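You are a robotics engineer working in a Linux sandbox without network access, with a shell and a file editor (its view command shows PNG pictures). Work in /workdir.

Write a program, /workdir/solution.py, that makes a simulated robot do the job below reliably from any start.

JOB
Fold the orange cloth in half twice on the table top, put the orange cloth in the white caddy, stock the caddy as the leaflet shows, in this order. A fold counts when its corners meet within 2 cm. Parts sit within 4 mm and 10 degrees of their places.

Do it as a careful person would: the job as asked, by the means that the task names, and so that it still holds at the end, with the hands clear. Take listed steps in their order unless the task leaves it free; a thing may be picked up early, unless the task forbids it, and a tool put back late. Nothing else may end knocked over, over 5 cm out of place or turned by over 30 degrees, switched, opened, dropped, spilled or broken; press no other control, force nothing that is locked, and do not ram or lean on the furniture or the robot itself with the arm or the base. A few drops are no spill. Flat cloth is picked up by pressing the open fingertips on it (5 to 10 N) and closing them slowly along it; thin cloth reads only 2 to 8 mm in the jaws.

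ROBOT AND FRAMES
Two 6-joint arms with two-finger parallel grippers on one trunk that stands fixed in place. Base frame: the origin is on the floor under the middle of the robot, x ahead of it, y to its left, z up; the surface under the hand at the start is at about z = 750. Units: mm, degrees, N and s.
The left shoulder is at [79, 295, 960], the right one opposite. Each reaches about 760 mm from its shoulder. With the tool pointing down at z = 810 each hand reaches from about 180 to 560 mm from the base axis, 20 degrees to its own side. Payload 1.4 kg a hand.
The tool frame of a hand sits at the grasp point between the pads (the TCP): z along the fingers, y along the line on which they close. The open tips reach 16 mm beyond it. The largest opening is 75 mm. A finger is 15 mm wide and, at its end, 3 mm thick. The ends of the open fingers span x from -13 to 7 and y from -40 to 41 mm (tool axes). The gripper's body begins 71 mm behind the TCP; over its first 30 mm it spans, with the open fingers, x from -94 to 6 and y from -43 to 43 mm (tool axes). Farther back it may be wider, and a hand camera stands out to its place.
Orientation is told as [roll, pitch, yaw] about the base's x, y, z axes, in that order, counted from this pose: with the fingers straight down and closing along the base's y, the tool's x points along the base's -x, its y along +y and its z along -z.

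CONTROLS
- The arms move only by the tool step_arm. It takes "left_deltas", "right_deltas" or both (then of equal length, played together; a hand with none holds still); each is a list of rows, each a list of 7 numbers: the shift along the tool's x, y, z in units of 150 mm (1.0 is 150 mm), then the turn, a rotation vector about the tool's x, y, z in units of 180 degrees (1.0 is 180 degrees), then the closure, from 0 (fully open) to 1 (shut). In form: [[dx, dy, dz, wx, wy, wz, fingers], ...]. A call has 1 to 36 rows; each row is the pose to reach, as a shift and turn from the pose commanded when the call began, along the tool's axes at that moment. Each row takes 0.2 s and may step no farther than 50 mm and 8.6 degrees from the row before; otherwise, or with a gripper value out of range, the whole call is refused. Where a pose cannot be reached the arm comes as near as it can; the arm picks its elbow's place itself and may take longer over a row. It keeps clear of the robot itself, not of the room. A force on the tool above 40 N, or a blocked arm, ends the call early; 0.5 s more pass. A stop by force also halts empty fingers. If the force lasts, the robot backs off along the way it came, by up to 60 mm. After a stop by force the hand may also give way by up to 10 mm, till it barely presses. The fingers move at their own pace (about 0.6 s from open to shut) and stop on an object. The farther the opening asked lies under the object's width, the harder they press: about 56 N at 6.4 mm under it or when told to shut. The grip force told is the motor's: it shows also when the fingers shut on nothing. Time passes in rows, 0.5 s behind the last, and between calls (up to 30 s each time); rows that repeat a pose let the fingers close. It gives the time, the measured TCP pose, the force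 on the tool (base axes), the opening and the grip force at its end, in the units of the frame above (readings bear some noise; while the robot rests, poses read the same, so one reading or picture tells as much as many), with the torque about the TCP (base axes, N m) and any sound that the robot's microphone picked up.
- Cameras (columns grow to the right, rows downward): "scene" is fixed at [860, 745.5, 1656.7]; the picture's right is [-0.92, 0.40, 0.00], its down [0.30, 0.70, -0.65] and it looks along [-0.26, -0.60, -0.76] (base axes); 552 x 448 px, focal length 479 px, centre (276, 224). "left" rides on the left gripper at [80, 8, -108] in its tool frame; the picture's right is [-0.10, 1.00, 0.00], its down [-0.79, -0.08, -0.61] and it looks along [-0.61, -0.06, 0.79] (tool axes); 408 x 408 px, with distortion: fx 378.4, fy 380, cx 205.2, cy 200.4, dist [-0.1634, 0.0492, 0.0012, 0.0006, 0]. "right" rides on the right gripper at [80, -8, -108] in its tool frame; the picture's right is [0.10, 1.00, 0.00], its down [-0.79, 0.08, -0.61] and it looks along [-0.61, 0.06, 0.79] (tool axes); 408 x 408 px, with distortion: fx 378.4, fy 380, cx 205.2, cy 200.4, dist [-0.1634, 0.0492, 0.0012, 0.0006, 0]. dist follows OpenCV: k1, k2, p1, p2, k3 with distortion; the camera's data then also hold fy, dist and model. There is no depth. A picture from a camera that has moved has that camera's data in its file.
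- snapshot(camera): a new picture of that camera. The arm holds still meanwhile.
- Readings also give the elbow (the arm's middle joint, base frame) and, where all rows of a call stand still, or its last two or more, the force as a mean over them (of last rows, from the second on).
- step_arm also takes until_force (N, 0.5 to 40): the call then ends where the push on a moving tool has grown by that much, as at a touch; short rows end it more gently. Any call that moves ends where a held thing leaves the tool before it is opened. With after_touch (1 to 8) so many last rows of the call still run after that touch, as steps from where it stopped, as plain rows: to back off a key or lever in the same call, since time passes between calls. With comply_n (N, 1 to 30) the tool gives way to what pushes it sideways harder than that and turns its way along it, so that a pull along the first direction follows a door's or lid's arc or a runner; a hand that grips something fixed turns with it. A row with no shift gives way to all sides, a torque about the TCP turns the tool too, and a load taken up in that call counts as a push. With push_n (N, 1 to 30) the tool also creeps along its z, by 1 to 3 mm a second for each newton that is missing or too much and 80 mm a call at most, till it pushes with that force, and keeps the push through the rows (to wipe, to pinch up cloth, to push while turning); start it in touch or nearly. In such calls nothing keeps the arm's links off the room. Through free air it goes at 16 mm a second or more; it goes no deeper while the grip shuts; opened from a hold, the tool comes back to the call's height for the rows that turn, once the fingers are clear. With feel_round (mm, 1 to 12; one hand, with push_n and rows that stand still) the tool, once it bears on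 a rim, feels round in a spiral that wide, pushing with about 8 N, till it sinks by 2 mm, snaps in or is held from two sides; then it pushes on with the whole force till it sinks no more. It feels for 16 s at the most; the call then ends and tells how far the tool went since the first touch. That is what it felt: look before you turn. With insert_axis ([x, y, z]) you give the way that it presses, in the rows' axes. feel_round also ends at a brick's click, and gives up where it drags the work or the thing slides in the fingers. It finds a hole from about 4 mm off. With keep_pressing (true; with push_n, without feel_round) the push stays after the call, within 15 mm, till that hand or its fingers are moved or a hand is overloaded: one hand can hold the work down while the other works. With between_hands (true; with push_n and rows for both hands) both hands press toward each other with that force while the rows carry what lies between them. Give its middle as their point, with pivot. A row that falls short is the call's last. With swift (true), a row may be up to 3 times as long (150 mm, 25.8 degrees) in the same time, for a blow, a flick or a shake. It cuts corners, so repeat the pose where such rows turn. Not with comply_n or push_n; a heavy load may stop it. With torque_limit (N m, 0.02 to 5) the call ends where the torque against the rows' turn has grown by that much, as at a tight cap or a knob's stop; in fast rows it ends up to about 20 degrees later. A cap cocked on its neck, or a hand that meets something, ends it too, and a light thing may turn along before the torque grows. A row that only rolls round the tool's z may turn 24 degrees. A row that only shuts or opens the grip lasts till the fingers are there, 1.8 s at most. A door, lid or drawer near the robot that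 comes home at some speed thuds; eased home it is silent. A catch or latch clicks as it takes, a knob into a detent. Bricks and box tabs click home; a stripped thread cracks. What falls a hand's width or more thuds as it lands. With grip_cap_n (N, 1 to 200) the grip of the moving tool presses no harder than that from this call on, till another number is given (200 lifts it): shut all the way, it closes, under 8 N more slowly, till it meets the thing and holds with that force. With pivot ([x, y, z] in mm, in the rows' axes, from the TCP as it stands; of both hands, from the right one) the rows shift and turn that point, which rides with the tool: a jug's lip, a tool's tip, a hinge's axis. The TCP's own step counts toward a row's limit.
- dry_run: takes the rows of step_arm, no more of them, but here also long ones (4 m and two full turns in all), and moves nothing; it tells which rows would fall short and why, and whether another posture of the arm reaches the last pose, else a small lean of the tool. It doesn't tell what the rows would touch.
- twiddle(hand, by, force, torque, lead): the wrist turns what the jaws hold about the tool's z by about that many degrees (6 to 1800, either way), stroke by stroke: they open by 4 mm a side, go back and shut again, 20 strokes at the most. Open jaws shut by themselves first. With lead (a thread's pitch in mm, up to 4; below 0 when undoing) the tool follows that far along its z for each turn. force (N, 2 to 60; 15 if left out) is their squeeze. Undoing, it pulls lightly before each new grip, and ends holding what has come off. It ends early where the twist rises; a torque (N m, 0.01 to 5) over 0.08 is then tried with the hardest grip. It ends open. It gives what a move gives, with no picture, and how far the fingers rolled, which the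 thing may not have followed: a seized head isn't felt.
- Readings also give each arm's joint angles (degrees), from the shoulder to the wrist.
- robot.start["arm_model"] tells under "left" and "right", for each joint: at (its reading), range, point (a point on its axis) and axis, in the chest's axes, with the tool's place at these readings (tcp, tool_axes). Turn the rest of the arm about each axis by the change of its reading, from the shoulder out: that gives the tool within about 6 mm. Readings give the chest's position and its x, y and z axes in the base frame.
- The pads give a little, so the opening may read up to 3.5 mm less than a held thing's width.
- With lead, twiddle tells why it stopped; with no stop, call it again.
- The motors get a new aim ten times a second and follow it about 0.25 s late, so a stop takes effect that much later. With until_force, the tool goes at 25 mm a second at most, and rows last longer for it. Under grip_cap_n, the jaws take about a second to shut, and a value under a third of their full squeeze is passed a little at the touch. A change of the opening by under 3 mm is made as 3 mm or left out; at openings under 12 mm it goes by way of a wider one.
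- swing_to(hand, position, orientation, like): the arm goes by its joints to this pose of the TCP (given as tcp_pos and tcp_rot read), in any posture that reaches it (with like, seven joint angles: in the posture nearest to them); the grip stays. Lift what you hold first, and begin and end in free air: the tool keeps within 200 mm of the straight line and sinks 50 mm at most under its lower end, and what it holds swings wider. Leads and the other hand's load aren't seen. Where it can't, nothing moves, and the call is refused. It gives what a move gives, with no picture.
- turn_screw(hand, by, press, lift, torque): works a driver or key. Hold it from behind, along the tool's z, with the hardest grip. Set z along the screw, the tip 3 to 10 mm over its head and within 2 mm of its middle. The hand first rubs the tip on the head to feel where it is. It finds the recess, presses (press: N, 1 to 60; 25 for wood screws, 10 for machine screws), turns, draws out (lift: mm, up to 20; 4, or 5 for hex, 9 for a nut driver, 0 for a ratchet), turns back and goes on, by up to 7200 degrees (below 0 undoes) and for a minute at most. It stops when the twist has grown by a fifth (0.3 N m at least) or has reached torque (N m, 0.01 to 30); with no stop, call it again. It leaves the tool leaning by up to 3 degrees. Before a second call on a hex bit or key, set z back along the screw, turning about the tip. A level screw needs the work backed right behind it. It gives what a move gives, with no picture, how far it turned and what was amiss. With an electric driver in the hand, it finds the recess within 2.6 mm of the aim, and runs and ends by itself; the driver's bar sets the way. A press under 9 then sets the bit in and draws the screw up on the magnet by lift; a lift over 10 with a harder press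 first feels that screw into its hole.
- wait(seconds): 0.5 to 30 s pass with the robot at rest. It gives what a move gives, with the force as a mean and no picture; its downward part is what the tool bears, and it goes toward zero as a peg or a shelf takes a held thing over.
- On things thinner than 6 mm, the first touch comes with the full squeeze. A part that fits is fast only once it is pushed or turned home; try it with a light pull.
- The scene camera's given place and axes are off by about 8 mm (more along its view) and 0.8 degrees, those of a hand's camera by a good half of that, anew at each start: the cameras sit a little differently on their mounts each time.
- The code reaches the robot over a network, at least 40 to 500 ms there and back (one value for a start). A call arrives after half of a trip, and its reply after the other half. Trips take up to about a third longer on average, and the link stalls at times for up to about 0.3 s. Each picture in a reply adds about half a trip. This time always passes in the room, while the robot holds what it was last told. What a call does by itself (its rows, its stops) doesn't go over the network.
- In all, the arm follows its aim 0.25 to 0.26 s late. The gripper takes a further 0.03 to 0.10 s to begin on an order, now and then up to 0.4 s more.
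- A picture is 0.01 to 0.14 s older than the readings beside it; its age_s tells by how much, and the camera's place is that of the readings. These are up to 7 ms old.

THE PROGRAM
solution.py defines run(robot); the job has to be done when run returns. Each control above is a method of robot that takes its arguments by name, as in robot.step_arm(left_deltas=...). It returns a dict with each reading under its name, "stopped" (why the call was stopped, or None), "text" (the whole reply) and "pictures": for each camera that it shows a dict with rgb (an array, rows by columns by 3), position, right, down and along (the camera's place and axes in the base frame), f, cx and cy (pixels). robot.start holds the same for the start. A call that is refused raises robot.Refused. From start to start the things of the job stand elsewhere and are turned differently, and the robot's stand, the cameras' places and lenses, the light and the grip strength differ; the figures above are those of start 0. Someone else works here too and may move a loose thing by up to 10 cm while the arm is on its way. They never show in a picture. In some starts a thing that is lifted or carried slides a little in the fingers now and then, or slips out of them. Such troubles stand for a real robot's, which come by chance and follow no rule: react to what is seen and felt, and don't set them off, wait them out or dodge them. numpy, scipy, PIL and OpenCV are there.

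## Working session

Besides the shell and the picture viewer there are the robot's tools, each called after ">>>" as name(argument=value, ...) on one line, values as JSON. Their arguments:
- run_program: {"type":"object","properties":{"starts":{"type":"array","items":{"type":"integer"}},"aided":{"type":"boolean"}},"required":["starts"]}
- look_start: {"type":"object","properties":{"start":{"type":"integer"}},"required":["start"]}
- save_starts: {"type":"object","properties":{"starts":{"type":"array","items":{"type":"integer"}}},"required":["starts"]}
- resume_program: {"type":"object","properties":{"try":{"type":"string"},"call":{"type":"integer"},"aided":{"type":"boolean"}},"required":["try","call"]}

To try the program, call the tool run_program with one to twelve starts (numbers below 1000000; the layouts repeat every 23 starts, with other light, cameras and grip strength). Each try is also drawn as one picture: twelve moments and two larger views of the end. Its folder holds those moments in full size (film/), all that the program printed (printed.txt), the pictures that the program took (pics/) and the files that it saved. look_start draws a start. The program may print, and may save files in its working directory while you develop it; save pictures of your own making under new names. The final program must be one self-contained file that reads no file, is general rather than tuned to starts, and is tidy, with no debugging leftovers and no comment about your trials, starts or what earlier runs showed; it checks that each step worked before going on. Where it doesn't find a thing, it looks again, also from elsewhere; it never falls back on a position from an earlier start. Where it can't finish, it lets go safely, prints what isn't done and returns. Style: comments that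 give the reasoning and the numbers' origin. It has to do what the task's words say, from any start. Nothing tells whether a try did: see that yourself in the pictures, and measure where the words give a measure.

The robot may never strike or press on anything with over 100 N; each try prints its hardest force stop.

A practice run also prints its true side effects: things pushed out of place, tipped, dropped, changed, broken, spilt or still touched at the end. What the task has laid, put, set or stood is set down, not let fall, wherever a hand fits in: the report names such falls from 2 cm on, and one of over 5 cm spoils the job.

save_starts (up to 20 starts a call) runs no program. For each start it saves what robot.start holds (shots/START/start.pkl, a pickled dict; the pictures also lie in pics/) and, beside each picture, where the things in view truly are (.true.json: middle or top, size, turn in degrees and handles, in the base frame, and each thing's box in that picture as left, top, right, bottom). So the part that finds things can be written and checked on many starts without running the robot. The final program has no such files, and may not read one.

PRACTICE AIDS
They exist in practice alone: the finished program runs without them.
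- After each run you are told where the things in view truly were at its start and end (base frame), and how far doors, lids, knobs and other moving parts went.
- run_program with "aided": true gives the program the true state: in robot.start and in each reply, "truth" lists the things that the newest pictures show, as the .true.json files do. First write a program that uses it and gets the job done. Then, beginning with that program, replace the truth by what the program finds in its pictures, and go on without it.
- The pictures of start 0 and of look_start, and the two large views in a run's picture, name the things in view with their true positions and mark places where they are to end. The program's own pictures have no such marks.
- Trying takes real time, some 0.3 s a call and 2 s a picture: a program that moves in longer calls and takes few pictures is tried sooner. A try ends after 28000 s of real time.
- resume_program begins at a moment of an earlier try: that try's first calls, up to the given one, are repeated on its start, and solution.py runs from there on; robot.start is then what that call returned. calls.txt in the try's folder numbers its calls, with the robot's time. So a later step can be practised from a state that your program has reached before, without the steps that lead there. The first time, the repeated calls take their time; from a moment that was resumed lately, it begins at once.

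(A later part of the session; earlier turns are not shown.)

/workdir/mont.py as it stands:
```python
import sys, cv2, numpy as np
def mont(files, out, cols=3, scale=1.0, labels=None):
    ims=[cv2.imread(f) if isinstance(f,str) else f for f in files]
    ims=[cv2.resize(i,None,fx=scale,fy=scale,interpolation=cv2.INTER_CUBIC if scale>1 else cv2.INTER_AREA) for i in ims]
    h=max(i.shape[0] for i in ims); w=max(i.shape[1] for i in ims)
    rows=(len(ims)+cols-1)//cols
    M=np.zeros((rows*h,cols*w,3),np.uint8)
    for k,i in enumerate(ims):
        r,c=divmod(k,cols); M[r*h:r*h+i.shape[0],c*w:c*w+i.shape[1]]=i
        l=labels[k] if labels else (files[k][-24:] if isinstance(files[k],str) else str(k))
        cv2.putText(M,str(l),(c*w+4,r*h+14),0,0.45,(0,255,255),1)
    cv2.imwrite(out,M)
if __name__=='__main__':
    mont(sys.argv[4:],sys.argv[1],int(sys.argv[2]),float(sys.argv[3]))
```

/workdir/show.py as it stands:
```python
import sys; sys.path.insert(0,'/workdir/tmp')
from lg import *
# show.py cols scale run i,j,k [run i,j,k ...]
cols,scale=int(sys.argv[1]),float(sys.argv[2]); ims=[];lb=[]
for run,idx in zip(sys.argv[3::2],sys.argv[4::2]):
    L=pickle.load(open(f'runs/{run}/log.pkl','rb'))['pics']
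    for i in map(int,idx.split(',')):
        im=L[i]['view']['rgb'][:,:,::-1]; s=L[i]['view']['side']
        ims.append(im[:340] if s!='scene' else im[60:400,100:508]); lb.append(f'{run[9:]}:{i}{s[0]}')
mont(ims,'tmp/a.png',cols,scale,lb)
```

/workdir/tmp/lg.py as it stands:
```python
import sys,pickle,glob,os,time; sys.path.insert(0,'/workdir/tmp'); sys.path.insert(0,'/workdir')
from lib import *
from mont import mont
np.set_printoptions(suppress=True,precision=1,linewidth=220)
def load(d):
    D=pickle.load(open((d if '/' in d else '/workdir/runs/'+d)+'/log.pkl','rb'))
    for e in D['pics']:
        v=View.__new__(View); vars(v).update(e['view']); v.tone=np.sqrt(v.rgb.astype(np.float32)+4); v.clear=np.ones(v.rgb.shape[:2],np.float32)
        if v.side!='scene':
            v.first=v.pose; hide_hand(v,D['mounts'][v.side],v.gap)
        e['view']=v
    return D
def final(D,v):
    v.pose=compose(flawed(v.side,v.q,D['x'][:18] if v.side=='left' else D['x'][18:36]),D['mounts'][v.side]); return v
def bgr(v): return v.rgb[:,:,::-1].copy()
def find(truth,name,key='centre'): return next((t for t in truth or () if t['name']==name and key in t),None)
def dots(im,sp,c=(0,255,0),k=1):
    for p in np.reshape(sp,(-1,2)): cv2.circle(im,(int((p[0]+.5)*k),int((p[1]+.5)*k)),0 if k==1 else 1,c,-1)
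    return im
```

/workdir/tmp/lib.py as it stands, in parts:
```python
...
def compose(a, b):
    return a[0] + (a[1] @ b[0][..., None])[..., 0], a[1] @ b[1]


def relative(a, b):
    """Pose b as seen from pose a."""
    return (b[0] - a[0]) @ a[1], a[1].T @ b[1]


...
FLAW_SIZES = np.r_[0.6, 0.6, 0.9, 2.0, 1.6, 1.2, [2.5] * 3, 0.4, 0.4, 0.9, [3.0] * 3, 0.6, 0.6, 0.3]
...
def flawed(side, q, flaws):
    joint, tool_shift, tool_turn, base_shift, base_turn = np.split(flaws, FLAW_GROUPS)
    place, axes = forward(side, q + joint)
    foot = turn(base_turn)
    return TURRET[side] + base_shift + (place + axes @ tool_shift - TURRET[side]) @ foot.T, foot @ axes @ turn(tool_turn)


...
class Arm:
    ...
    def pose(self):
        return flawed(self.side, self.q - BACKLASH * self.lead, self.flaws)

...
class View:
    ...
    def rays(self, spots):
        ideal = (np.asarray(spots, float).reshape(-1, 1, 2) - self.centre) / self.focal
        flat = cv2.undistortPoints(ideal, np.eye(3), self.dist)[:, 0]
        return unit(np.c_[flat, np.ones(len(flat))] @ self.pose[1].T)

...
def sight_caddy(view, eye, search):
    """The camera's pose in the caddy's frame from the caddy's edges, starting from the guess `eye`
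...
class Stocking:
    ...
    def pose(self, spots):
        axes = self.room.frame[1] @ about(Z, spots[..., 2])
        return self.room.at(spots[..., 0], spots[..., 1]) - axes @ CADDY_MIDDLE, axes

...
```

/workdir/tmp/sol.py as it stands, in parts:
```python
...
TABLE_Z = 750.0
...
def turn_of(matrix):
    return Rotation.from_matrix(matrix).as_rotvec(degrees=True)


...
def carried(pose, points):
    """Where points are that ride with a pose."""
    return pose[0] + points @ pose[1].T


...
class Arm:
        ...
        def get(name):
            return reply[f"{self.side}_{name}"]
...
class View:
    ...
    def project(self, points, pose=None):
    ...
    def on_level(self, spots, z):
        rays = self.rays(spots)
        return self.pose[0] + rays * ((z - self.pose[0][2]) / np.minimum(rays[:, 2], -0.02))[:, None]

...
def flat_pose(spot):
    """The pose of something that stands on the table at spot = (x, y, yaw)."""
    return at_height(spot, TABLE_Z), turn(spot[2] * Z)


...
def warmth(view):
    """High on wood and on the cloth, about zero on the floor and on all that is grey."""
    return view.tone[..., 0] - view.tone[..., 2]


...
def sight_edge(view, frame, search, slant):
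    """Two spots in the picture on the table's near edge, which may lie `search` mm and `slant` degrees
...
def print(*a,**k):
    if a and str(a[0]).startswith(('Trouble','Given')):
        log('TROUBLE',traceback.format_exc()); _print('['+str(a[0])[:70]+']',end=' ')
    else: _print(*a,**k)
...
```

```bash
cd /workdir; for r in runs/06[45]_*; do echo $r $(grep -ac "see_edge True" $r/log.txt) $(grep -ac "see_edge False" $r/log.txt); done; python show.py 3 1.0 065_start2587 0,1,2,3,11,14
```

```text
runs/064_start2555 20 0
runs/064_start2557 17 3
runs/064_start2559 14 3
runs/064_start2560 18 1
runs/064_start2565 15 1
runs/064_start2566 17 0
runs/064_start2569 18 0
runs/064_start2574 16 1
runs/065_start2583 22 0
runs/065_start2585 16 1
runs/065_start2586 22 1
runs/065_start2587 3 24
runs/065_start2590 15 0
runs/065_start2591 16 0
runs/065_start2596 39 14
runs/065_start2597 22 3
```

View /workdir/tmp/a.png

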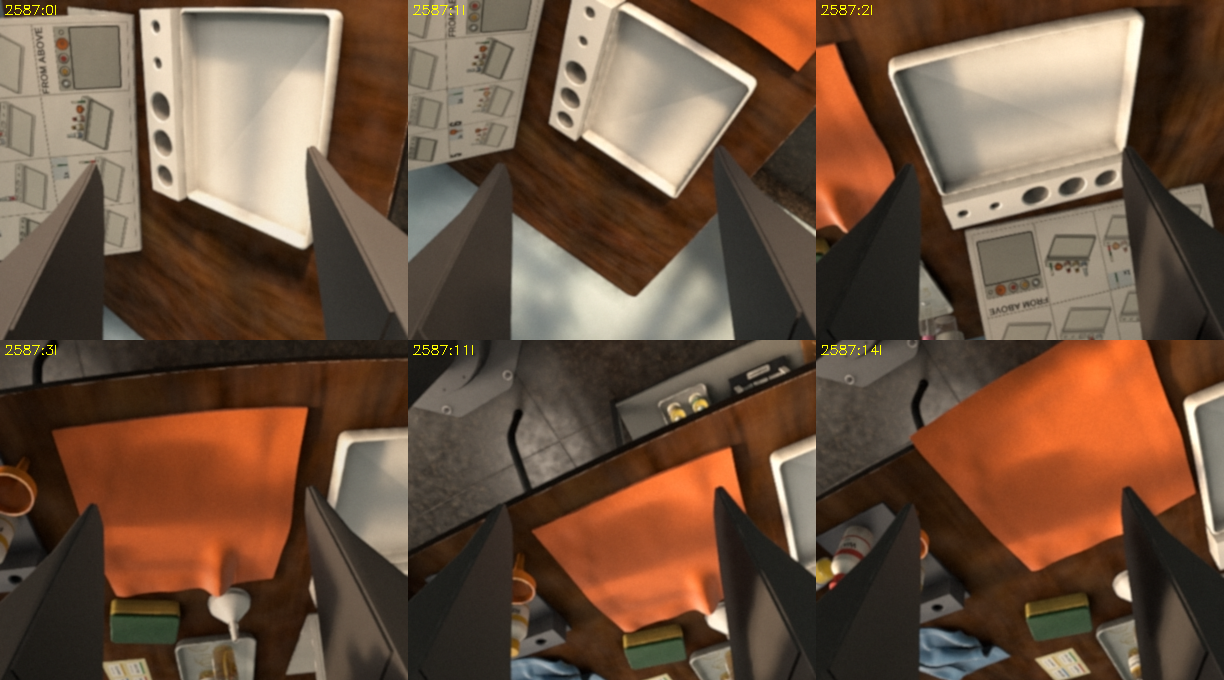

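```bash
cd /workdir; cat tmp/lg.py; cat exp/j1.py | head -120
```

```text
import sys,pickle,glob,os,time; sys.path.insert(0,'/workdir/tmp'); sys.path.insert(0,'/workdir')
from lib import *
from mont import mont
np.set_printoptions(suppress=True,precision=1,linewidth=220)
def load(d):
    D=pickle.load(open((d if '/' in d else '/workdir/runs/'+d)+'/log.pkl','rb'))
    for e in D['pics']:
        v=View.__new__(View); vars(v).update(e['view']); v.tone=np.sqrt(v.rgb.astype(np.float32)+4); v.clear=np.ones(v.rgb.shape[:2],np.float32)
        if v.side!='scene':
            v.first=v.pose; hide_hand(v,D['mounts'][v.side],v.gap)
        e['view']=v
    return D
def final(D,v):
    v.pose=compose(flawed(v.side,v.q,D['x'][:18] if v.side=='left' else D['x'][18:36]),D['mounts'][v.side]); return v
def bgr(v): return v.rgb[:,:,::-1].copy()
def find(truth,name,key='centre'): return next((t for t in truth or () if t['name']==name and key in t),None)
def dots(im,sp,c=(0,255,0),k=1):
    for p in np.reshape(sp,(-1,2)): cv2.circle(im,(int((p[0]+.5)*k),int((p[1]+.5)*k)),0 if k==1 else 1,c,-1)
    return im
_print=print
def print(*a,**k):
    if a and str(a[0]).startswith(('Trouble','Given')):
        log('TROUBLE',traceback.format_exc()); _print('['+str(a[0])[:70]+']',end=' ')
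    else: _print(*a,**k)
def after(cls,name,f):
    g=getattr(cls,name)
    def h(s,*a,**k):
        r=g(s,*a,**k); f(s,r,*a); return r
    setattr(cls,name,h)
def say(*a): _print(*a,round(NOW['t']),end='| '); log('@@',*a)
def GG(n): return gaps(n) if NOW['robot'].start.get('truth') else ''
after(Kit,'begin',lambda s,r:(log('## parts',*[P(p) for p in s.parts]),say('found')))
after(Job,'clear_cloth',lambda s,r:say('clear'))
after(Cloth,'corners_meet',lambda s,r:say(f'F{s.layers//2}',int(r),GG(2 if s.layers==2 else 6)))
after(Cloth,'is_in',lambda s,r:(log('STATE in',TS()),say('in',int(r),GG(6))))
after(Stocking,'bring',lambda s,r:say('drawn'))
after(Stocking,'stock',lambda s,r,p:say(p.name[:3]))
after(Stocking,'put_back',lambda s,r:say('back',(s.spot()-s.home).round(),GG(6)))
```

```bash
cd /workdir; cat > tmp/e1.py <<'E'
from lg import *
D=load('065_start2587')
print(D.keys(), D['pics'][3].keys())
print(D['x'][-6:])
fr=flat_pose(D['x'][-6:-3])
ims=[]
for i in (3,11,14,15,19,7):
    v=D['pics'][i]['view']
    if i!=3: pass
    im=bgr(v)
    w=np.clip(warmth(v)/4*255,0,255).astype(np.uint8)
    w=cv2.cvtColor(w,cv2.COLOR_GRAY2BGR)
    dots(im,v.project(carried(fr,np.outer(np.arange(-300,800,5.),X))))
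    dots(w,v.project(carried(fr,np.outer(np.arange(-300,800,5.),X))))
    s=sight_edge(v,fr,100 if i==3 else 15,20 if i==3 else 3)
    if s is not None:
        for p in s: cv2.circle(im,tuple(p.astype(int)),3,(255,0,255)); cv2.circle(w,tuple(p.astype(int)),3,(255,0,255))
        print(i,(v.on_level(s,TABLE_Z)-fr[0])@fr[1])
    else: print(i,None)
    ims+= [im,w]
cv2.imwrite('a.png',np.vstack([np.hstack(ims[0:4]),np.hstack(ims[4:8]),np.hstack(ims[8:12])]))
E
cd tmp; python e1.py
```

```text
dict_keys(['pics', 'start', 'x', 'cov', 'mounts', 'frame']) dict_keys(['view', 'truth', 't', 'x', 'mounts', 'frame', 'tool', 'tag'])
[ 562.   354.5 -132.7  708.9  210.3 -134.3]
3 [[393.9   1.1   0. ]
 [141.    6.3   0. ]]
11 [[499.9   8.7   0. ]
 [230.   15.6   0. ]]
14 [[517.1  10.1   0. ]
 [428.3  13.9   0. ]]
15 [[99.6 21.8  0. ]
 [30.5 23.8  0. ]]
19 [[522.9   8.4   0. ]
 [107.5  20.4   0. ]]
7 None
```

View /workdir/tmp/a.png

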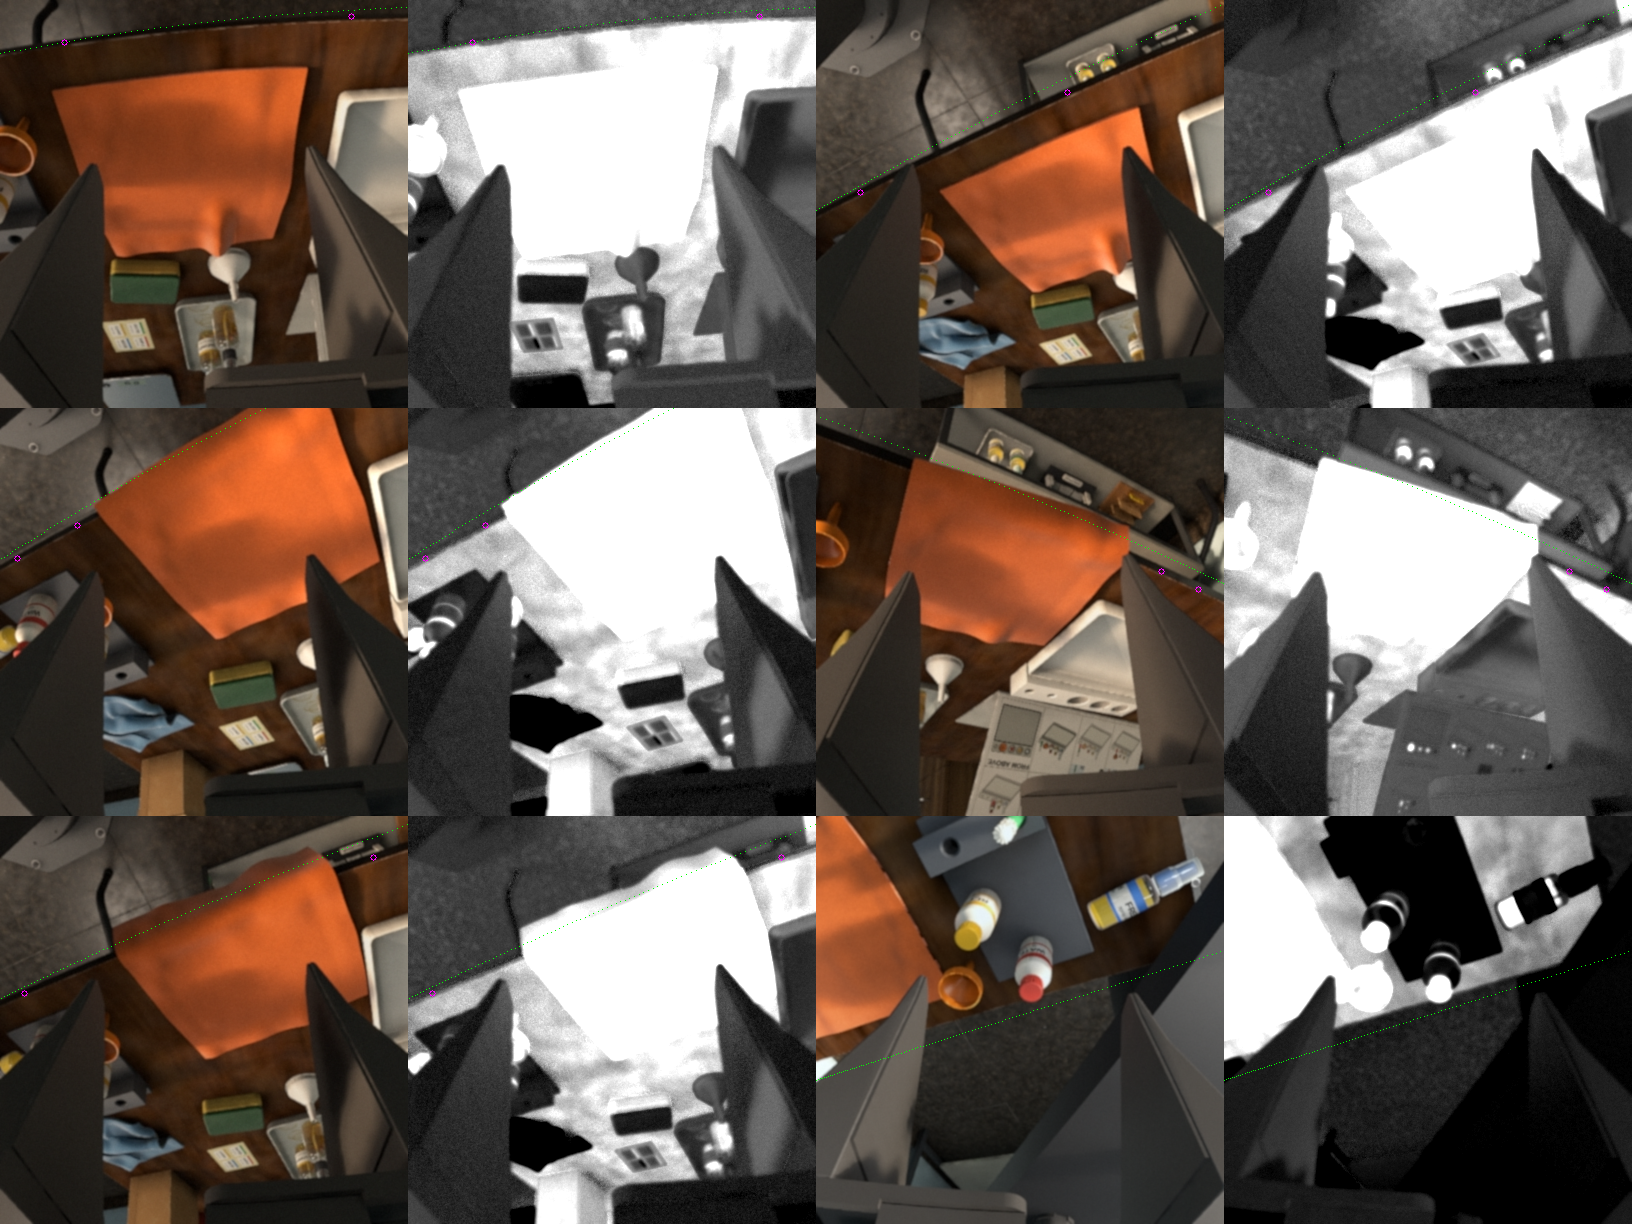

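```bash
cd /workdir; cat > tmp/e2.py <<'E'
from lg import *
D=load(sys.argv[1])
for i,e in enumerate(D['pics'][:16]):
    v=e['view']
    t=find(e['truth'],'white caddy') or find(e['truth'],'caddy')
    if i==0: print([ (t['name'],list(t)) for t in e['truth']][:12])
    tt=[t for t in e['truth'] or () if 'caddy' in t['name']]
    x=e['x']
    out=''
    if e['frame'] is not None and v.side!='scene':
        fr=flat_pose(x[-6:-3]); v.pose=v.first
        s=sight_edge(v,fr,100 if i==3 else 25,20 if i==3 else 3)
        if s is not None: out=((v.on_level(s,TABLE_Z)-fr[0])@fr[1])[:,:2].ravel()
    print(i,v.side,e['tag'],x[-6:],[(t.get('centre'),t.get('turn')) for t in tt],out)
    print('   L',x[:18],'\n   R',x[18:36]) if i in (3,4,7,11) else 0
E
cd tmp; python e2.py 065_start2587 | cut -c1-260; awk '$1>23 && $1<48' ../runs/065_start2587/log.txt | grep -a "see_\|PIC" | cut -c1-100
```

```text
[('orange cloth', ['name', 'centre', 'corners', 'top_z', 'own_corners', 'lies_open']), ('table top', ['name', 'top', 'size', 'yaw']), ('white caddy', ['name', 'top', 'size', 'yaw']), ('sealed blue spray', ['name', 'centre', 'size', 'yaw', 'tilt', 'foot_top_z']
0 left begin [   0.    0.    0.  745.  210. -138.] [(None, None), ([743.0, 190.0, 768.0], None)] 
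1 left calibrate [   0.    0.    0.  765.  230. -144.] [(None, None)] 
2 left calibrate [   0.    0.    0.  765.  230. -144.] [(None, None), ([743.0, 190.0, 768.0], None)] 
3 left begin [ 592.4  324.1 -135.1  710.3  205.9 -135.1] [(None, None)] [397.6 -25.5 142.6 -31.1]
   L [ 0.1  0.6  1.1  3.2  1.   0.3 -2.  -2.2  1.5  0.6  0.4  0.4  0.3  0.1 -2.7  1.  -0.7  0. ] 
   R [0. 0. 0. 0. 0. 0. 0. 0. 0. 0. 0. 0. 0. 0. 0. 0. 0. 0.]
4 right calibrate [ 568.2  348.3 -133.8  710.4  205.7 -135.1] [(None, None), ([743.0, 190.0, 768.0], None)] 
   L [ 0.1  0.6  1.1  3.2  1.   0.3 -2.  -2.2  1.5  0.6  0.4  0.4  0.3  0.1 -2.7  1.  -0.7  0. ] 
   R [0. 0. 0. 0. 0. 0. 0. 0. 0. 0. 0. 0. 0. 0. 0. 0. 0. 0.]
5 right calibrate [ 568.2  348.3 -133.8  710.4  205.7 -135.1] [(None, None)] 
6 right calibrate [ 568.2  348.3 -133.8  710.4  205.7 -135.1] [(None, None)] 
7 right begin [ 566.7  349.8 -133.4  711.5  209.5 -134.7] [(None, None)] [608.2  15.6 391.8  20.6]
   L [ 0.3  0.6  1.1  3.2  1.   0.2 -2.  -2.3  1.6  0.6  0.4  0.3  0.8  0.3 -2.6  1.  -0.7  0.1] 
   R [-0.1  0.2  1.4  1.4 -0.5 -0.4 -2.1 -0.9  0.1 -0.2 -0.  -0.1 -0.5 -0.3 -1.5 -0.1  0.  -0. ]
8 right begin [ 566.7  349.8 -133.4  711.5  209.5 -134.7] [(None, None)] [517.8  19.6 264.5  27.3]
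9 right begin [ 566.7  349.8 -133.4  711.5  209.5 -134.7] [(None, None)] 
10 right begin [ 566.7  349.8 -133.4  711.5  209.5 -134.7] [(None, None)] [420.3  17.2 299.8  19.5]
11 left measure [ 566.7  349.8 -133.4  711.5  209.5 -134.7] [(None, None)] [509.5   8.1 226.   12. ]
   L [ 0.3  0.6  1.1  3.2  1.   0.2 -2.  -2.3  1.6  0.6  0.4  0.3  0.8  0.3 -2.6  1.  -0.7  0.1] 
   R [-0.1  0.2  1.4  1.4 -0.5 -0.4 -2.1 -0.9  0.1 -0.2 -0.  -0.1 -0.5 -0.3 -1.5 -0.1  0.  -0. ]
12 left g [ 566.7  349.8 -133.4  711.5  209.5 -134.7] [(None, None), ([743.0, 190.0, 768.0], None)] 
13 right g [ 566.7  349.8 -133.4  711.5  209.5 -134.7] [(None, None), ([743.0, 190.0, 768.0], None)] 
14 left measure [ 566.7  349.8 -133.4  711.5  209.5 -134.7] [(None, None)] [516.9   9.7 427.9  12.4]
15 left measure [ 566.7  349.8 -133.4  711.5  209.5 -134.7] [(None, None)] [451.4  15.1  32.1  17. ]
  24.0 c14 PIC 4 right calibrate
  30.3 c16 PIC 5 right calibrate
  31.5 c18 PIC 6 right calibrate
  31.5 c18 see_caddy True 0.13s
  31.5 c18 see_caddy True 0.12s
  31.5 c18 see_caddy True 0.12s
  34.5 c20 PIC 7 right begin
  36.8 c22 PIC 8 right begin
  44.2 c24 PIC 9 right begin
  47.1 c26 PIC 10 right begin
```

```bash
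cd /workdir; cat > tmp/e3.py <<'E'
from lg import *
D=load(sys.argv[1])
tr={}
for e in D['pics'][:12]:
    for t in e['truth'] or (): tr.setdefault(t['name'],t)
print(tr['table top'],tr['white caddy'])
T=tr['table top']
print(D['mounts']['left'][0],turn_of(D['mounts']['left'][1]),D['mounts']['right'][0],turn_of(D['mounts']['right'][1]))
for i in range(0,12):
    e=D['pics'][i]; v=e['view']; print(i,v.side,v.q,e['tool'] if 0 else '',{k:(round(x,2) if np.isscalar(x) else None) for k,x in vars(v).items() if np.isscalar(x) and not isinstance(x,str)})
E
cd tmp; python e3.py 065_start2587 | cut -c1-260; cd ..; python show.py 4 0.8 065_start2587 4,5,6,7,8,9,10,12; cat src/40_caddy.py | sed -n 60,132p; cat src/30_view.py | sed -n 85,150p
```

```text
{'name': 'table top', 'top': [885.0, -34.0, 750.0], 'size': [885.0, 1273.0], 'yaw': -45.0} {'name': 'white caddy', 'top': [723.0, 210.0, 754.0], 'size': [240.0, 186.0], 'yaw': -135.0}
[ 74.5   8.4 -98.3] [-28.5 -31.3  91.6] [  81.1  -10.1 -100.3] [-30.4 -27.7  80.9]
0 left [ 14.   39.8  53.8  66.2 130.8 -39.2]  {'gap': 75.1, 'n': 0}
1 left [-27.3  25.2  47.5  72.7  79.  -96.5]  {'gap': 75.1, 'n': 1}
2 left [-1.8 45.4 32.5 77.8 92.8 44.5]  {'gap': 75.1, 'n': 2}
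3 left [-30.   19.8  76.3  75.2  86.   12. ]  {'gap': 75.1, 'n': 3}
4 right [34.3 37.1 62.2 36.9 77.8 87.7]  {'gap': 75.1, 'n': 4}
5 right [ 33.6  15.2  77.   44.3  99.  -90.8]  {'gap': 75.1, 'n': 5}
6 right [ 33.6  15.   76.9  44.1  99.1 -91.3]  {'gap': 75.1, 'n': 6}
7 right [ 34.1  -5.3  95.5  82.1  92.2 -72.6]  {'gap': 75.1, 'n': 7}
8 right [ 89.9 -19.8 123.7  77.5 124.7  -0.4]  {'gap': 75.1, 'n': 8}
9 right [ 19.3  -2.1 101.4  73.1  90.7 102.3]  {'gap': 75.1, 'n': 9}
10 right [ 39.7 -20.3 110.3  72.5  87.4  68.9]  {'gap': 75.1, 'n': 10}
11 left [-18.9   3.2  91.9  75.2  90.7  45.9]  {'gap': 75.1, 'n': 11}

def spot_caddy(view):
    """A rough (x, y, yaw) of the caddy in a picture, and a score up to 1 for it: half for a white
    square in dark surroundings, half for the row of three large holes."""
    cell = 5.0
    xs, ys = np.arange(250, 1100, cell), np.arange(-900, 900, cell)
    around = np.stack(np.meshgrid(*[np.arange(-48, 49) * cell] * 2), -1)
    white = cv2.GaussianBlur(view.tone.min(2), (0, 0), 0.8)
    dark, bright = np.percentile(white[view.clear > 0], (30, 97))

    def plan(z):
        spots = view.project(np.stack([*np.meshgrid(xs, ys), np.full((len(ys), len(xs)), TABLE_Z + z)], -1))
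        seen = view.shows(spots)
        return np.clip((pick(white, spots) - dark) / (bright - dark), 0, 1) * seen, seen

    def share(where):
        return where / where.sum()

    def weighed(image, weights):
        return cv2.filter2D(image.astype(np.float32), -1, weights.astype(np.float32), borderType=cv2.BORDER_CONSTANT)

    level, seen = plan(TRAY_RIM / 2)
    whiteness = np.clip(3 * level - 1.3, -1, 1) * seen
    level, near = plan(BLOCK_TOP)[0], around[42:-42, 42:-42]
    rims = [(abs(norm(near) - 24) < 3) & (near @ toward(side)[:2] > 12) for side in range(0, 360, 90)]
    depth = np.min([weighed(level, share(rim) - share(norm(near) < 14)) for rim in rims], 0)
    holes = cv2.dilate(np.clip(4 * depth, 0, 1), np.ones((3, 3)))
    best = (0.0, np.zeros(3))
    for yaw in np.arange(-162, -17, 6.0):    # the robot faces the table, and the tray faces the robot
        x, y = np.moveaxis(around @ turn(yaw * Z)[:2, :2], -1, 0)
        beyond = np.maximum(abs(x) - CADDY_HALF, np.maximum(TRAY_BACK - y, y - BLOCK_BACK))
        score = weighed(whiteness, share(beyond < -3) - share(abs(beyond - 21) < 12)) / 4
        for hole in HOLE_X[:3]:
            score += np.roll(holes, -np.round(turn(yaw * Z)[:2, :2] @ (hole, HOLE_Y) / cell).astype(int), (1, 0)) / 6
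        _, score, _, (i, j) = cv2.minMaxLoc(score)
        if score > best[0]:
            best = score, vec(xs[i], ys[j], yaw)
    return best


def sight_caddy(view, eye, search):
    """The camera's pose in the caddy's frame from the caddy's edges, starting from the guess `eye`
    that may be off by `search` pixels. Returns it with its information matrix, or None."""
    white = view.tone.min(2)
    if search > 6:
        du, dv = [slope * view.clear for slope in slopes(white, 2.5)]
        shifts = grid(*[range(-search, search + 1, 3)] * 2)
        points, tangents = caddy_edges(eye[0])
        best = (-np.inf, eye)
        for roll in np.linspace(-1, 1, 7) * search / 10:
            for nearer in np.linspace(-1, 1, 3) * search / 4:
                guess = compose(eye, (nearer * Z, turn(roll * Z)))
                spots, steps = view.across(points, tangents, guess)
                near = norm(spots - view.centre) < 300
                tried = spots[near] + shifts[:, None]
                score = np.clip(pick(du, tried) * steps[near, 0] + pick(dv, tried) * steps[near, 1], -0.1, 0.5).sum(1)
                if score.max() > best[0]:
                    u, v = np.degrees(shifts[score.argmax()] / view.focal)
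                    best = score.max(), (guess[0], guess[1] @ turn(vec(v, -u, 0)))
        eye = best[1]
    image = cv2.GaussianBlur(white, (0, 0), 0.9)
    for reach in (8, 8, 5, 3, 2):
        points, tangents = caddy_edges(eye[0])
        spots, steps = view.across(points, tangents, eye)
        found, weight = view.edges(image, spots, steps, reach, lambda d: d / 0.6)
        x, miss, information = robust_fit(lambda x: ((view.project(points, nudged(eye, x)) - found) * steps).sum(1) * weight,
                                          np.zeros(6), reach / 5, (np.zeros(6), np.r_[[10] * 3, [3] * 3]))
        eye = nudged(eye, x)
    good = (weight > 0.4) & (abs(miss) < 0.7)
    if good.sum() < max(35, 0.45 * view.shows(spots).sum()):
        return None
    return eye, information / 0.5 ** 2    # an edge is found to half a pixel

        miss, slope = jacobian(misses, x)
        weight = 1 / (1 + (miss / scale) ** 2)
        information = slope.T @ (slope * weight[:, None]) + 1e-6 * np.eye(len(x))
        pull = slope.T @ (weight * miss)
        if prior is not None:
            middle, spread = prior
            information, pull = information + np.diag(spread ** -2.0), pull + (x - middle) * spread ** -2.0
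        x = x - np.linalg.solve(information, pull)
    return x, misses(x), information


# One finger's outline as the hand camera sees it, in tool axes; y counts outward from its pad.
FINGER_OUTLINE = vec((13, 17, -50), (9.5, 6, -14), (7, 2.7, 16), (7, 0, 16), (-4, 0, 16), (-18, 0, 0),
                     (-29.5, 0, -18), (-40.3, 0, -35))


def finger_outlines(gap):
    return [(FINGER_OUTLINE + gap / 2 * Y) * vec(1, side, 1) for side in (-1, 1)]


def stated_mount(robot, side):
    """The camera's pose in the tool frame as the robot states it."""
    tool_pose = vec(*robot.start[side + "_tcp_pos"]), from_rpy(robot.start[side + "_tcp_rot"])
    place, axes = relative(tool_pose, View(robot.start["pictures"][side]).pose)
    return place, Rotation.from_matrix(axes).as_matrix()


def true_mount(views, mount):
    """The camera's pose in the tool frame, from the outline of the open fingers in its pictures."""
    points, tangents = [], []
    for outline in finger_outlines(FULL_GAP):
        for a, b, n, first in zip(outline[:-1], outline[1:], (8, 10, 1, 4, 5, 5, 5), (0.4, 0, 0, 0, 0, 0, 0)):
            points.append(a + (first + (1 - first) * (np.arange(n) + 0.5) / n)[:, None] * (b - a))
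            tangents.append(np.tile(unit(b - a), (n, 1)))
    points, tangents = np.vstack(points), np.vstack(tangents)
    lens, axes = copy.copy(views[0]), mount[1]
    lens.clear = np.ones_like(lens.clear)
    steps = lens.across(points, tangents, mount)[1]
    # The mount may be off by 12 mm sideways and twice that along the view: try a grid first.
    shifts = grid(range(-12, 13), range(-12, 13), range(-24, 25, 2)) @ axes.T
    tried = lens.project(points - shifts[:, None], mount)
    score = 0
    for view in views[:3]:
        du, dv = slopes(view.tone, 2.0)
        score += np.minimum(norm(pick(du, tried) * steps[:, :1] + pick(dv, tried) * steps[:, 1:]), 0.5).sum(1)
    x = np.r_[shifts[score.argmax()], 0, 0, 0]
    images = [cv2.GaussianBlur(view.tone, (0, 0), 0.9) for view in views]
    for reach in (4, 2.5, 2):
        spots, steps = lens.across(points, tangents, nudged(mount, x))
        found, weight = map(np.array, zip(*[lens.edges(image, spots, steps, reach, lambda d: norm(d) / 0.6)
                                            for image in images]))
        x = robust_fit(lambda x: (((lens.project(points, nudged(mount, x)) - found) * steps).sum(-1) * weight).ravel(),
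                       x, 0.7, (np.zeros(6), np.r_[[20] * 3, [0.3 / np.sqrt(len(views))] * 3]))[0]
    return nudged(mount, x)


def hide_hand(view, mount, gap):
    """Marks the fingers and the gripper's body as not clear."""
    hidden = np.zeros(view.clear.shape, np.uint8)
    for outline, side in zip(finger_outlines(gap), (-1, 1)):
        ring = np.vstack([(13, side * (gap / 2 + 24), -66), outline, (-58, side * gap / 2, -62), (13, side * gap / 2, -66)])
        ring = np.vstack([np.linspace(a, b, 5) for a, b in zip(ring[:-1], ring[1:])])
        cv2.fillPoly(hidden, [view.project(ring, mount).round().astype(np.int32)], 1)
    hidden[int(view.project(vec(8, 0, -60), mount)[1]) - 10:] = 1
    view.clear = 1 - cv2.dilate(hidden, np.ones((7, 7))).astype(np.float32)
```

View /workdir/tmp/a.png

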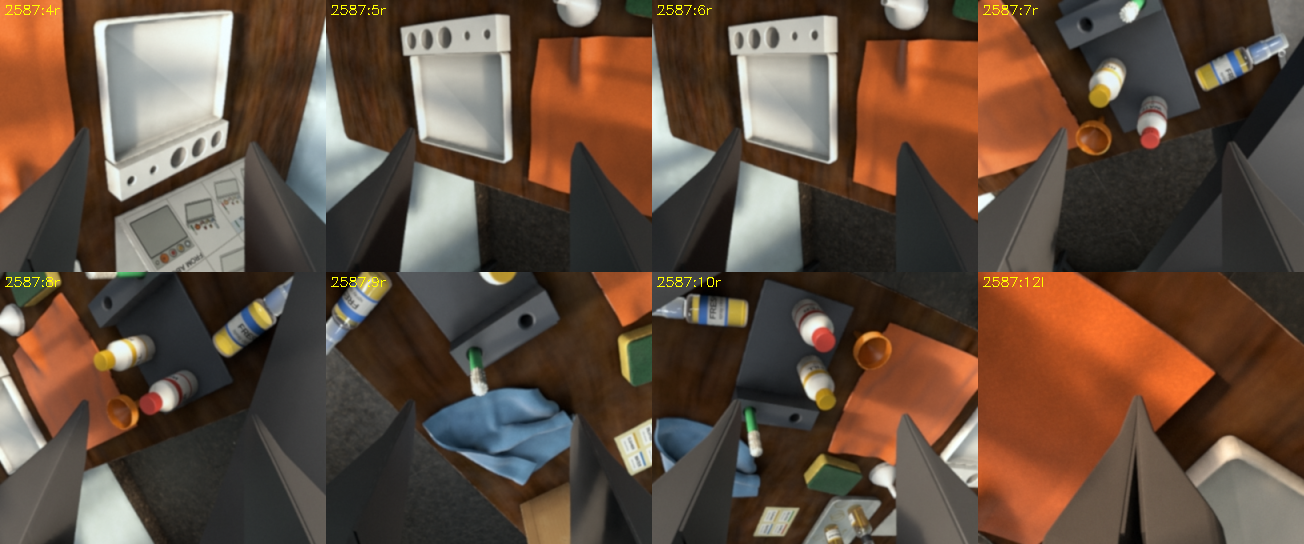

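```bash
cd /workdir; cat > tmp/e4.py <<'E'
from lg import *
import lib
D=load(sys.argv[1])
n=18
obs=[]
for i,e in enumerate(D['pics'][:int(sys.argv[2])]):
    v=e['view']
    if v.side=='scene': continue
    final(D,v)
    x=D['x'].copy()
    xe=D['pics'][11]['x']
    v.pose=compose(flawed(v.side,v.q,xe[:18] if v.side=='left' else xe[18:36]),D['mounts'][v.side])
    s=sight_caddy(v,relative(flat_pose(xe[-3:]),v.pose),30) if e['tag'] in('begin','calibrate') else None
    if s is not None: obs.append((i,'c',v,s))
    s=sight_edge(v,flat_pose(xe[-6:-3]),28,4)
    if s is not None: obs.append((i,'e',v,v.rays(s)@v.pose[1]))
def cam(v,x): return compose(flawed(v.side,v.q,x[:18] if v.side=='left' else x[18:36]),D['mounts'][v.side])
def res(o,x):
    i,k,v,s=o
    if k=='c':
        eye,info=s
        p,a=relative(flat_pose(x[-3:]),cam(v,x))
        r=np.r_[p-eye[0],turn_of(a@eye[1].T)]
        C=np.linalg.inv(info)+np.diag(np.repeat([0.7,0.1],3)**2)
        return np.linalg.solve(np.linalg.cholesky(C),r),r
    p,a=relative(flat_pose(x[-6:-3]),cam(v,x)); t=s@a.T
    r=p[1]-p[2]*t[:,1]/t[:,2]
    return r/1.0,r
def allr(x,obs): return np.concatenate([x[:36]/np.r_[FLAW_SIZES,FLAW_SIZES],[(x[-6]-xe[-6])/100]]+[res(o,x)[0] for o in obs])
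f=least_squares(allr,xe,args=(obs,),loss='soft_l1',f_scale=2)
print(f.x[:18],f.x[18:36],f.x[36:],xe[36:],sep='\n')
for o in obs: print(o[0],o[1],o[2].side,res(o,f.x)[1],round((res(o,f.x)[0]**2).sum(),1),'| old',res(o,xe)[1])
E
cd tmp; python e4.py 065_start2587 24
```

```text
[ 0.5  0.5  1.1  3.3  1.2  0.1 -3.8 -1.8  1.1  0.5  0.2  0.2  1.1 -1.3 -3.9  1.2 -0.6  0.1]
[-0.   0.3  0.9  1.5 -0.  -1.1 -2.6 -1.2  0.3  0.   0.  -0.4 -1.1  1.3 -0.2  0.6  0.9 -0. ]
[ 566.7  324.8 -133.8  712.3  211.8 -134.2]
[ 566.7  349.8 -133.4  711.5  209.5 -134.7]
0 c left [-0.  -0.4  0.3  0.  -0.1  0.2] 5.9 | old [ 0.9 -0.5  0.4  0.1 -0.1  0.3]
1 c left [ 0.2  0.3  0.8 -0.2 -0.3  0.4] 18.6 | old [-0.1  2.3  1.2 -0.1 -0.2  0.5]
2 c left [-0.8  2.4  0.4  0.   0.2 -0.7] 57.3 | old [-1.4  0.5  0.  -0.2  0.2 -0.6]
3 e left [-11.  -14.3] 327.6 | old [-0.1  0.2]
4 c right [-0.8  0.2 -0.3 -0.4  0.  -0.2] 17.9 | old [-0.7  0.2 -0.6 -0.4  0.1 -0.3]
5 c right [ 0.  -1.3  2.   0.4 -0.3  0.4] 26.2 | old [-0.2 -1.   1.9  0.4 -0.3  0.4]
6 c right [ 0.3 -0.7  1.6 -0.   0.1  0. ] 4.5 | old [ 0.1 -0.4  1.6  0.   0.1 -0. ]
7 e right [ 0.6 -0.1] 0.3 | old [15.6 20.6]
8 e right [-0.9  0.9] 1.7 | old [19.6 27.3]
10 e right [ 0.2 -0.2] 0.1 | old [17.2 19.5]
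11 e left [-0.7 -0.8] 1.0 | old [ 8.1 12. ]
14 e left [0.8 2.3] 5.8 | old [ 9.7 12.4]
15 e left [3.7 0.1] 13.8 | old [15.1 17. ]
16 e left [1.6 0.2] 2.6 | old [22.  26.1]
17 e left [4.6 4.3] 39.5 | old [19.1 19.2]
18 e right [ 0.2 -0.2] 0.1 | old [19.6 20.3]
19 e left [-0.1  0.6] 0.3 | old [ 8.5 15. ]
21 e right [ 0.9 -0.4] 0.9 | old [20.3 20.2]
22 e left [-0.5 -0.8] 0.9 | old [ 8.4 13.7]
23 e left [-17.2  -8.9] 375.2 | old [-4.1  6. ]
```

```bash
cd /workdir; cat > tmp/e5.py <<'E'
from lg import *
D=load('065_start2587')
fr=flat_pose(D['x'][-6:-3])
ims=[]
for i,(x0,y0) in ((3,(150,0)),(11,(180,60)),(23,(200,0))):
    v=D['pics'][i]['view']
    print(i,(v.pose[0]-fr[0])@fr[1])
    im=bgr(v)
    if i==23: ims.append(cv2.resize((255*(im/255.)**0.6).astype(np.uint8),(500,500))); continue
    im=(255*(im[y0:y0+100,x0:x0+100]/255.)**0.6).astype(np.uint8)
    ims.append(cv2.resize(im,None,fx=5,fy=5,interpolation=cv2.INTER_CUBIC))
cv2.imwrite('a.png',np.hstack(ims))
E
cd tmp; python e5.py
```

```text
3 [290.4 -84.7 333.7]
11 [ 211.1 -160.8  352.8]
23 [193.2 -42.8 156.4]
```

View /workdir/tmp/a.png

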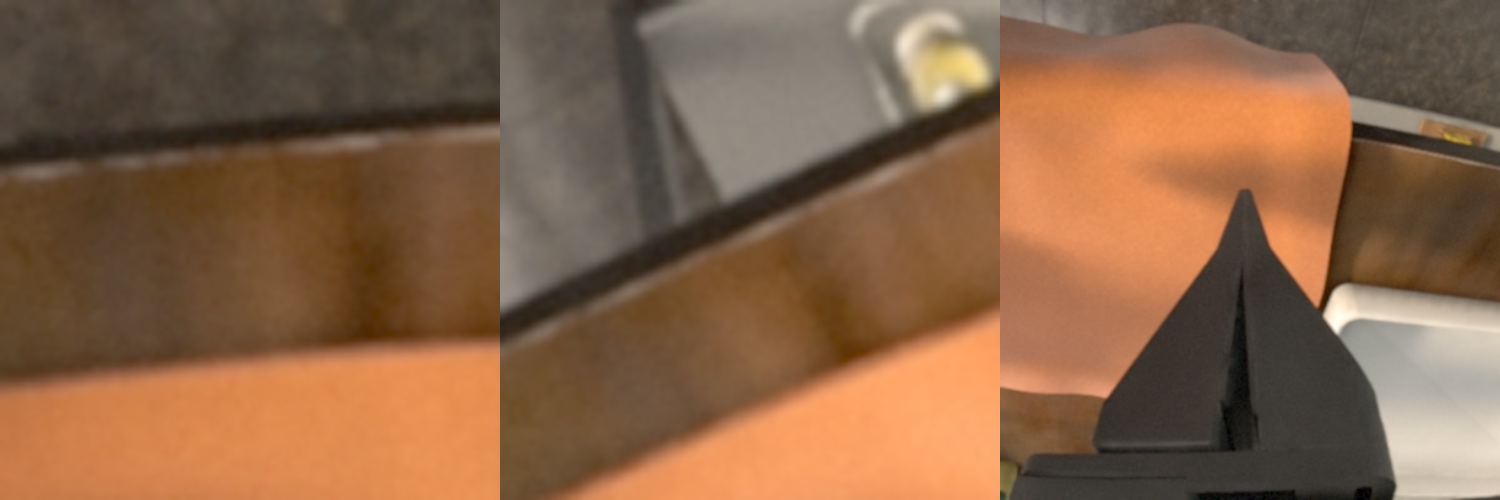

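```bash
cd /workdir; cat runs/065_start2587/pics/013_left.json | tr -d ' \n'; echo; sed -n 1,16p runs/065_start2587/calls.txt | cut -c1-200; cat > tmp/e6.py <<'E'
from lg import *
# residual of first edge picture against a batch fit of all later edge sightings
for d in sorted(glob.glob('/workdir/runs/06[45]_*')):
    D=load(d)
    xe=D['x']; out=[]
    for i,e in enumerate(D['pics'][:40]):
        v=e['view']
        if v.side=='scene' or e['frame'] is None: continue
        x=D['pics'][min(len(D['pics'])-1,30)]['x']
        v.pose=compose(flawed(v.side,v.q,x[:18] if v.side=='left' else x[18:36]),D['mounts'][v.side])
        fr=flat_pose(x[-6:-3])
        s=sight_edge(v,fr,25,3)
        if s is not None: out.append('%d%s:%.0f,%.0f'%(i,v.side[0],*((v.on_level(s,TABLE_Z)-fr[0])@fr[1])[:,1]))
    print(d[-13:],' '.join(out[:16]))
E
cd tmp; python e6.py
```

```text
{"position":[304.7,200.7,1095.7],"right":[0.7262,0.6783,0.112],"down":[0.4254,-0.5713,0.7018],"along":[0.5401,-0.4621,-0.7034],"f":378.4,"cx":205.2,"cy":200.4,"fy":380.0,"dist":[-0.1634,0.0492,0.0012,0.0006,0],"model":"radial","age_s":0.107}
1 1.8 s swing_to
2 3.3 s swing_to
3 3.4 s snapshot
4 6.4 s step_arm
5 6.5 s snapshot
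6 9.0 s step_arm
7 9.1 s snapshot
8 13.6 s step_arm
9 13.7 s snapshot
10 16.6 s step_arm
11 16.6 s snapshot
12 19.7 s step_arm
13 24.0 s step_arm
14 24.1 s snapshot
15 30.3 s step_arm
16 30.4 s snapshot
064_start2555 3l:1,1 4r:2,5 7r:3,2 8r:5,3 9r:6,9 10l:-0,-1 11l:-0,-1 12r:-2,-2 13l:0,-1 14l:-0,-0 15r:-3,-4 16l:-0,0 17l:-0,-0 18r:0,0 19l:-2,-1 20l:-0,-1
064_start2557 3l:-0,1 4r:6,9 7r:3,2 8r:4,4 11r:7,7 15l:-0,-0 16l:1,1 18l:1,1 19l:0,0 20r:3,3 21l:-2,-2 22l:0,0 23r:4,3 24l:0,-1 26r:-0,0 28l:0,1
064_start2559 4l:0,0 5r:5,6 6r:8,8 7r:3,5 8r:6,5 9r:1,-0 10r:3,5 11r:4,4 12r:7,8 13r:5,2 14r:4,4 15r:1,-0 16r:4,4 17r:5,4 18r:6,5 19r:5,5
064_start2560 3l:-0,1 4r:1,1 6r:-0,-0 7r:-2,-3 8r:-3,-2 9r:-0,-1 10l:2,1 13l:-1,-1 14l:2,1 15r:3,2 16l:1,0 17l:0,0 18l:-1,-0 19r:-0,0 20r:-0,-0 22l:1,0
064_start2565 3l:0,-0 4r:4,7 7r:5,3 8r:9,11 9l:-1,-2 10l:1,1 11r:3,1 12l:-1,1 13l:-1,1 14r:-0,-0 15r:-0,-0 17l:1,1 18r:0,1 19l:0,0 20l:-0,-1 21l:1,-1
064_start2566 3l:0,-0 4r:2,1 5r:-2,-1 6r:-2,-2 7l:6,5 8l:6,6 12l:-2,-2 13l:1,1 14r:2,3 15l:0,1 16l:-1,-1 17r:1,2 18r:1,2 20l:1,1 21r:0,0 22l:0,0
064_start2569 3l:-1,-1 4r:-2,-2 5r:-0,1 6r:-2,-2 7r:-0,-1 8r:2,1 9r:1,1 15r:0,0 18l:-0,-0 19r:-1,0 20l:1,0 21r:1,2 22r:0,-1 23l:-1,-0 24r:-0,0 26l:1,1
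064_start2574 8l:1,-0 9r:1,3 10r:-4,-1 11r:-3,-4 12l:6,7 13l:8,7 14r:-1,-0 17l:-0,-1 18l:1,1 20r:2,3 21l:-1,-2 22l:-1,-0 23r:1,3 24r:0,2 26l:0,0 27r:-0,-1
065_start2583 3l:0,1 4r:2,2 6r:-0,0 7r:0,-1 8r:2,1 9r:1,-1 10r:1,-1 11r:3,4 12r:1,1 18l:-1,0 19l:1,1 20r:3,2 21l:1,0 23r:1,0 24l:0,-0 26r:1,0
065_start2585 3l:1,0 4r:2,5 5r:1,2 6r:4,4 7r:1,0 8r:1,-0 9l:-0,-2 10l:1,1 11r:-0,-1 12l:0,-1 13l:-0,1 14r:-1,-2 15l:-1,-1 16l:-1,-0 17r:-1,0 19l:2,2
065_start2586 3l:-0,1 4r:4,9 5r:6,7 6r:6,6 7r:4,3 8r:9,7 9l:-1,-1 11l:-1,-2 12l:-0,-1 13l:-0,-0 14r:1,-1 15l:0,-0 16l:1,1 17r:-0,0 18r:-0,1 19l:-2,-0
065_start2587 3l:-0,0 7r:16,21 8r:20,27 10r:17,19 11l:8,12 14l:10,12 15l:15,17 16l:22,26 17l:19,19 18r:20,20 19l:8,15 21r:20,20 22l:8,14 24r:19,19 25l:8,14 26l:19,20
065_start2590 3l:0,0 4r:5,7 7r:2,-0 8r:6,6 9l:-2,-2 12l:-1,-1 13l:-1,-0 14r:2,-0 15l:1,-1 16l:0,1 17r:-1,0 18r:-1,0 20l:0,1 21r:0,-1 22l:-0,0 23l:-1,1
065_start2591 3l:1,-0 5r:2,6 6r:3,7 7r:4,2 8r:-1,-2 9l:-3,-2 12l:-1,-1 13l:-0,-0 14r:-4,-6 15l:-0,-1 16l:0,1 17r:-1,1 18r:-1,0 20l:0,1 21r:1,-0 22l:0,1
065_start2596 3l:-0,0 4r:3,2 5r:1,0 6r:0,-0 7l:2,-0 8l:5,6 15l:-1,-1 16l:1,1 17r:2,3 18l:-1,-0 19l:-1,-1 20r:0,-0 21r:0,-0 23l:0,1 24r:0,1 25l:-0,0
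065_start2597 4l:1,-2 5r:2,1 6r:-1,3 7r:-3,-3 8l:4,5 9l:7,8 10r:1,1 13l:2,1 15r:3,2 16l:-1,-3 17l:2,3 18r:-1,-1 19l:-0,1 20l:-1,1 21l:-2,-1 22r:1,2
```

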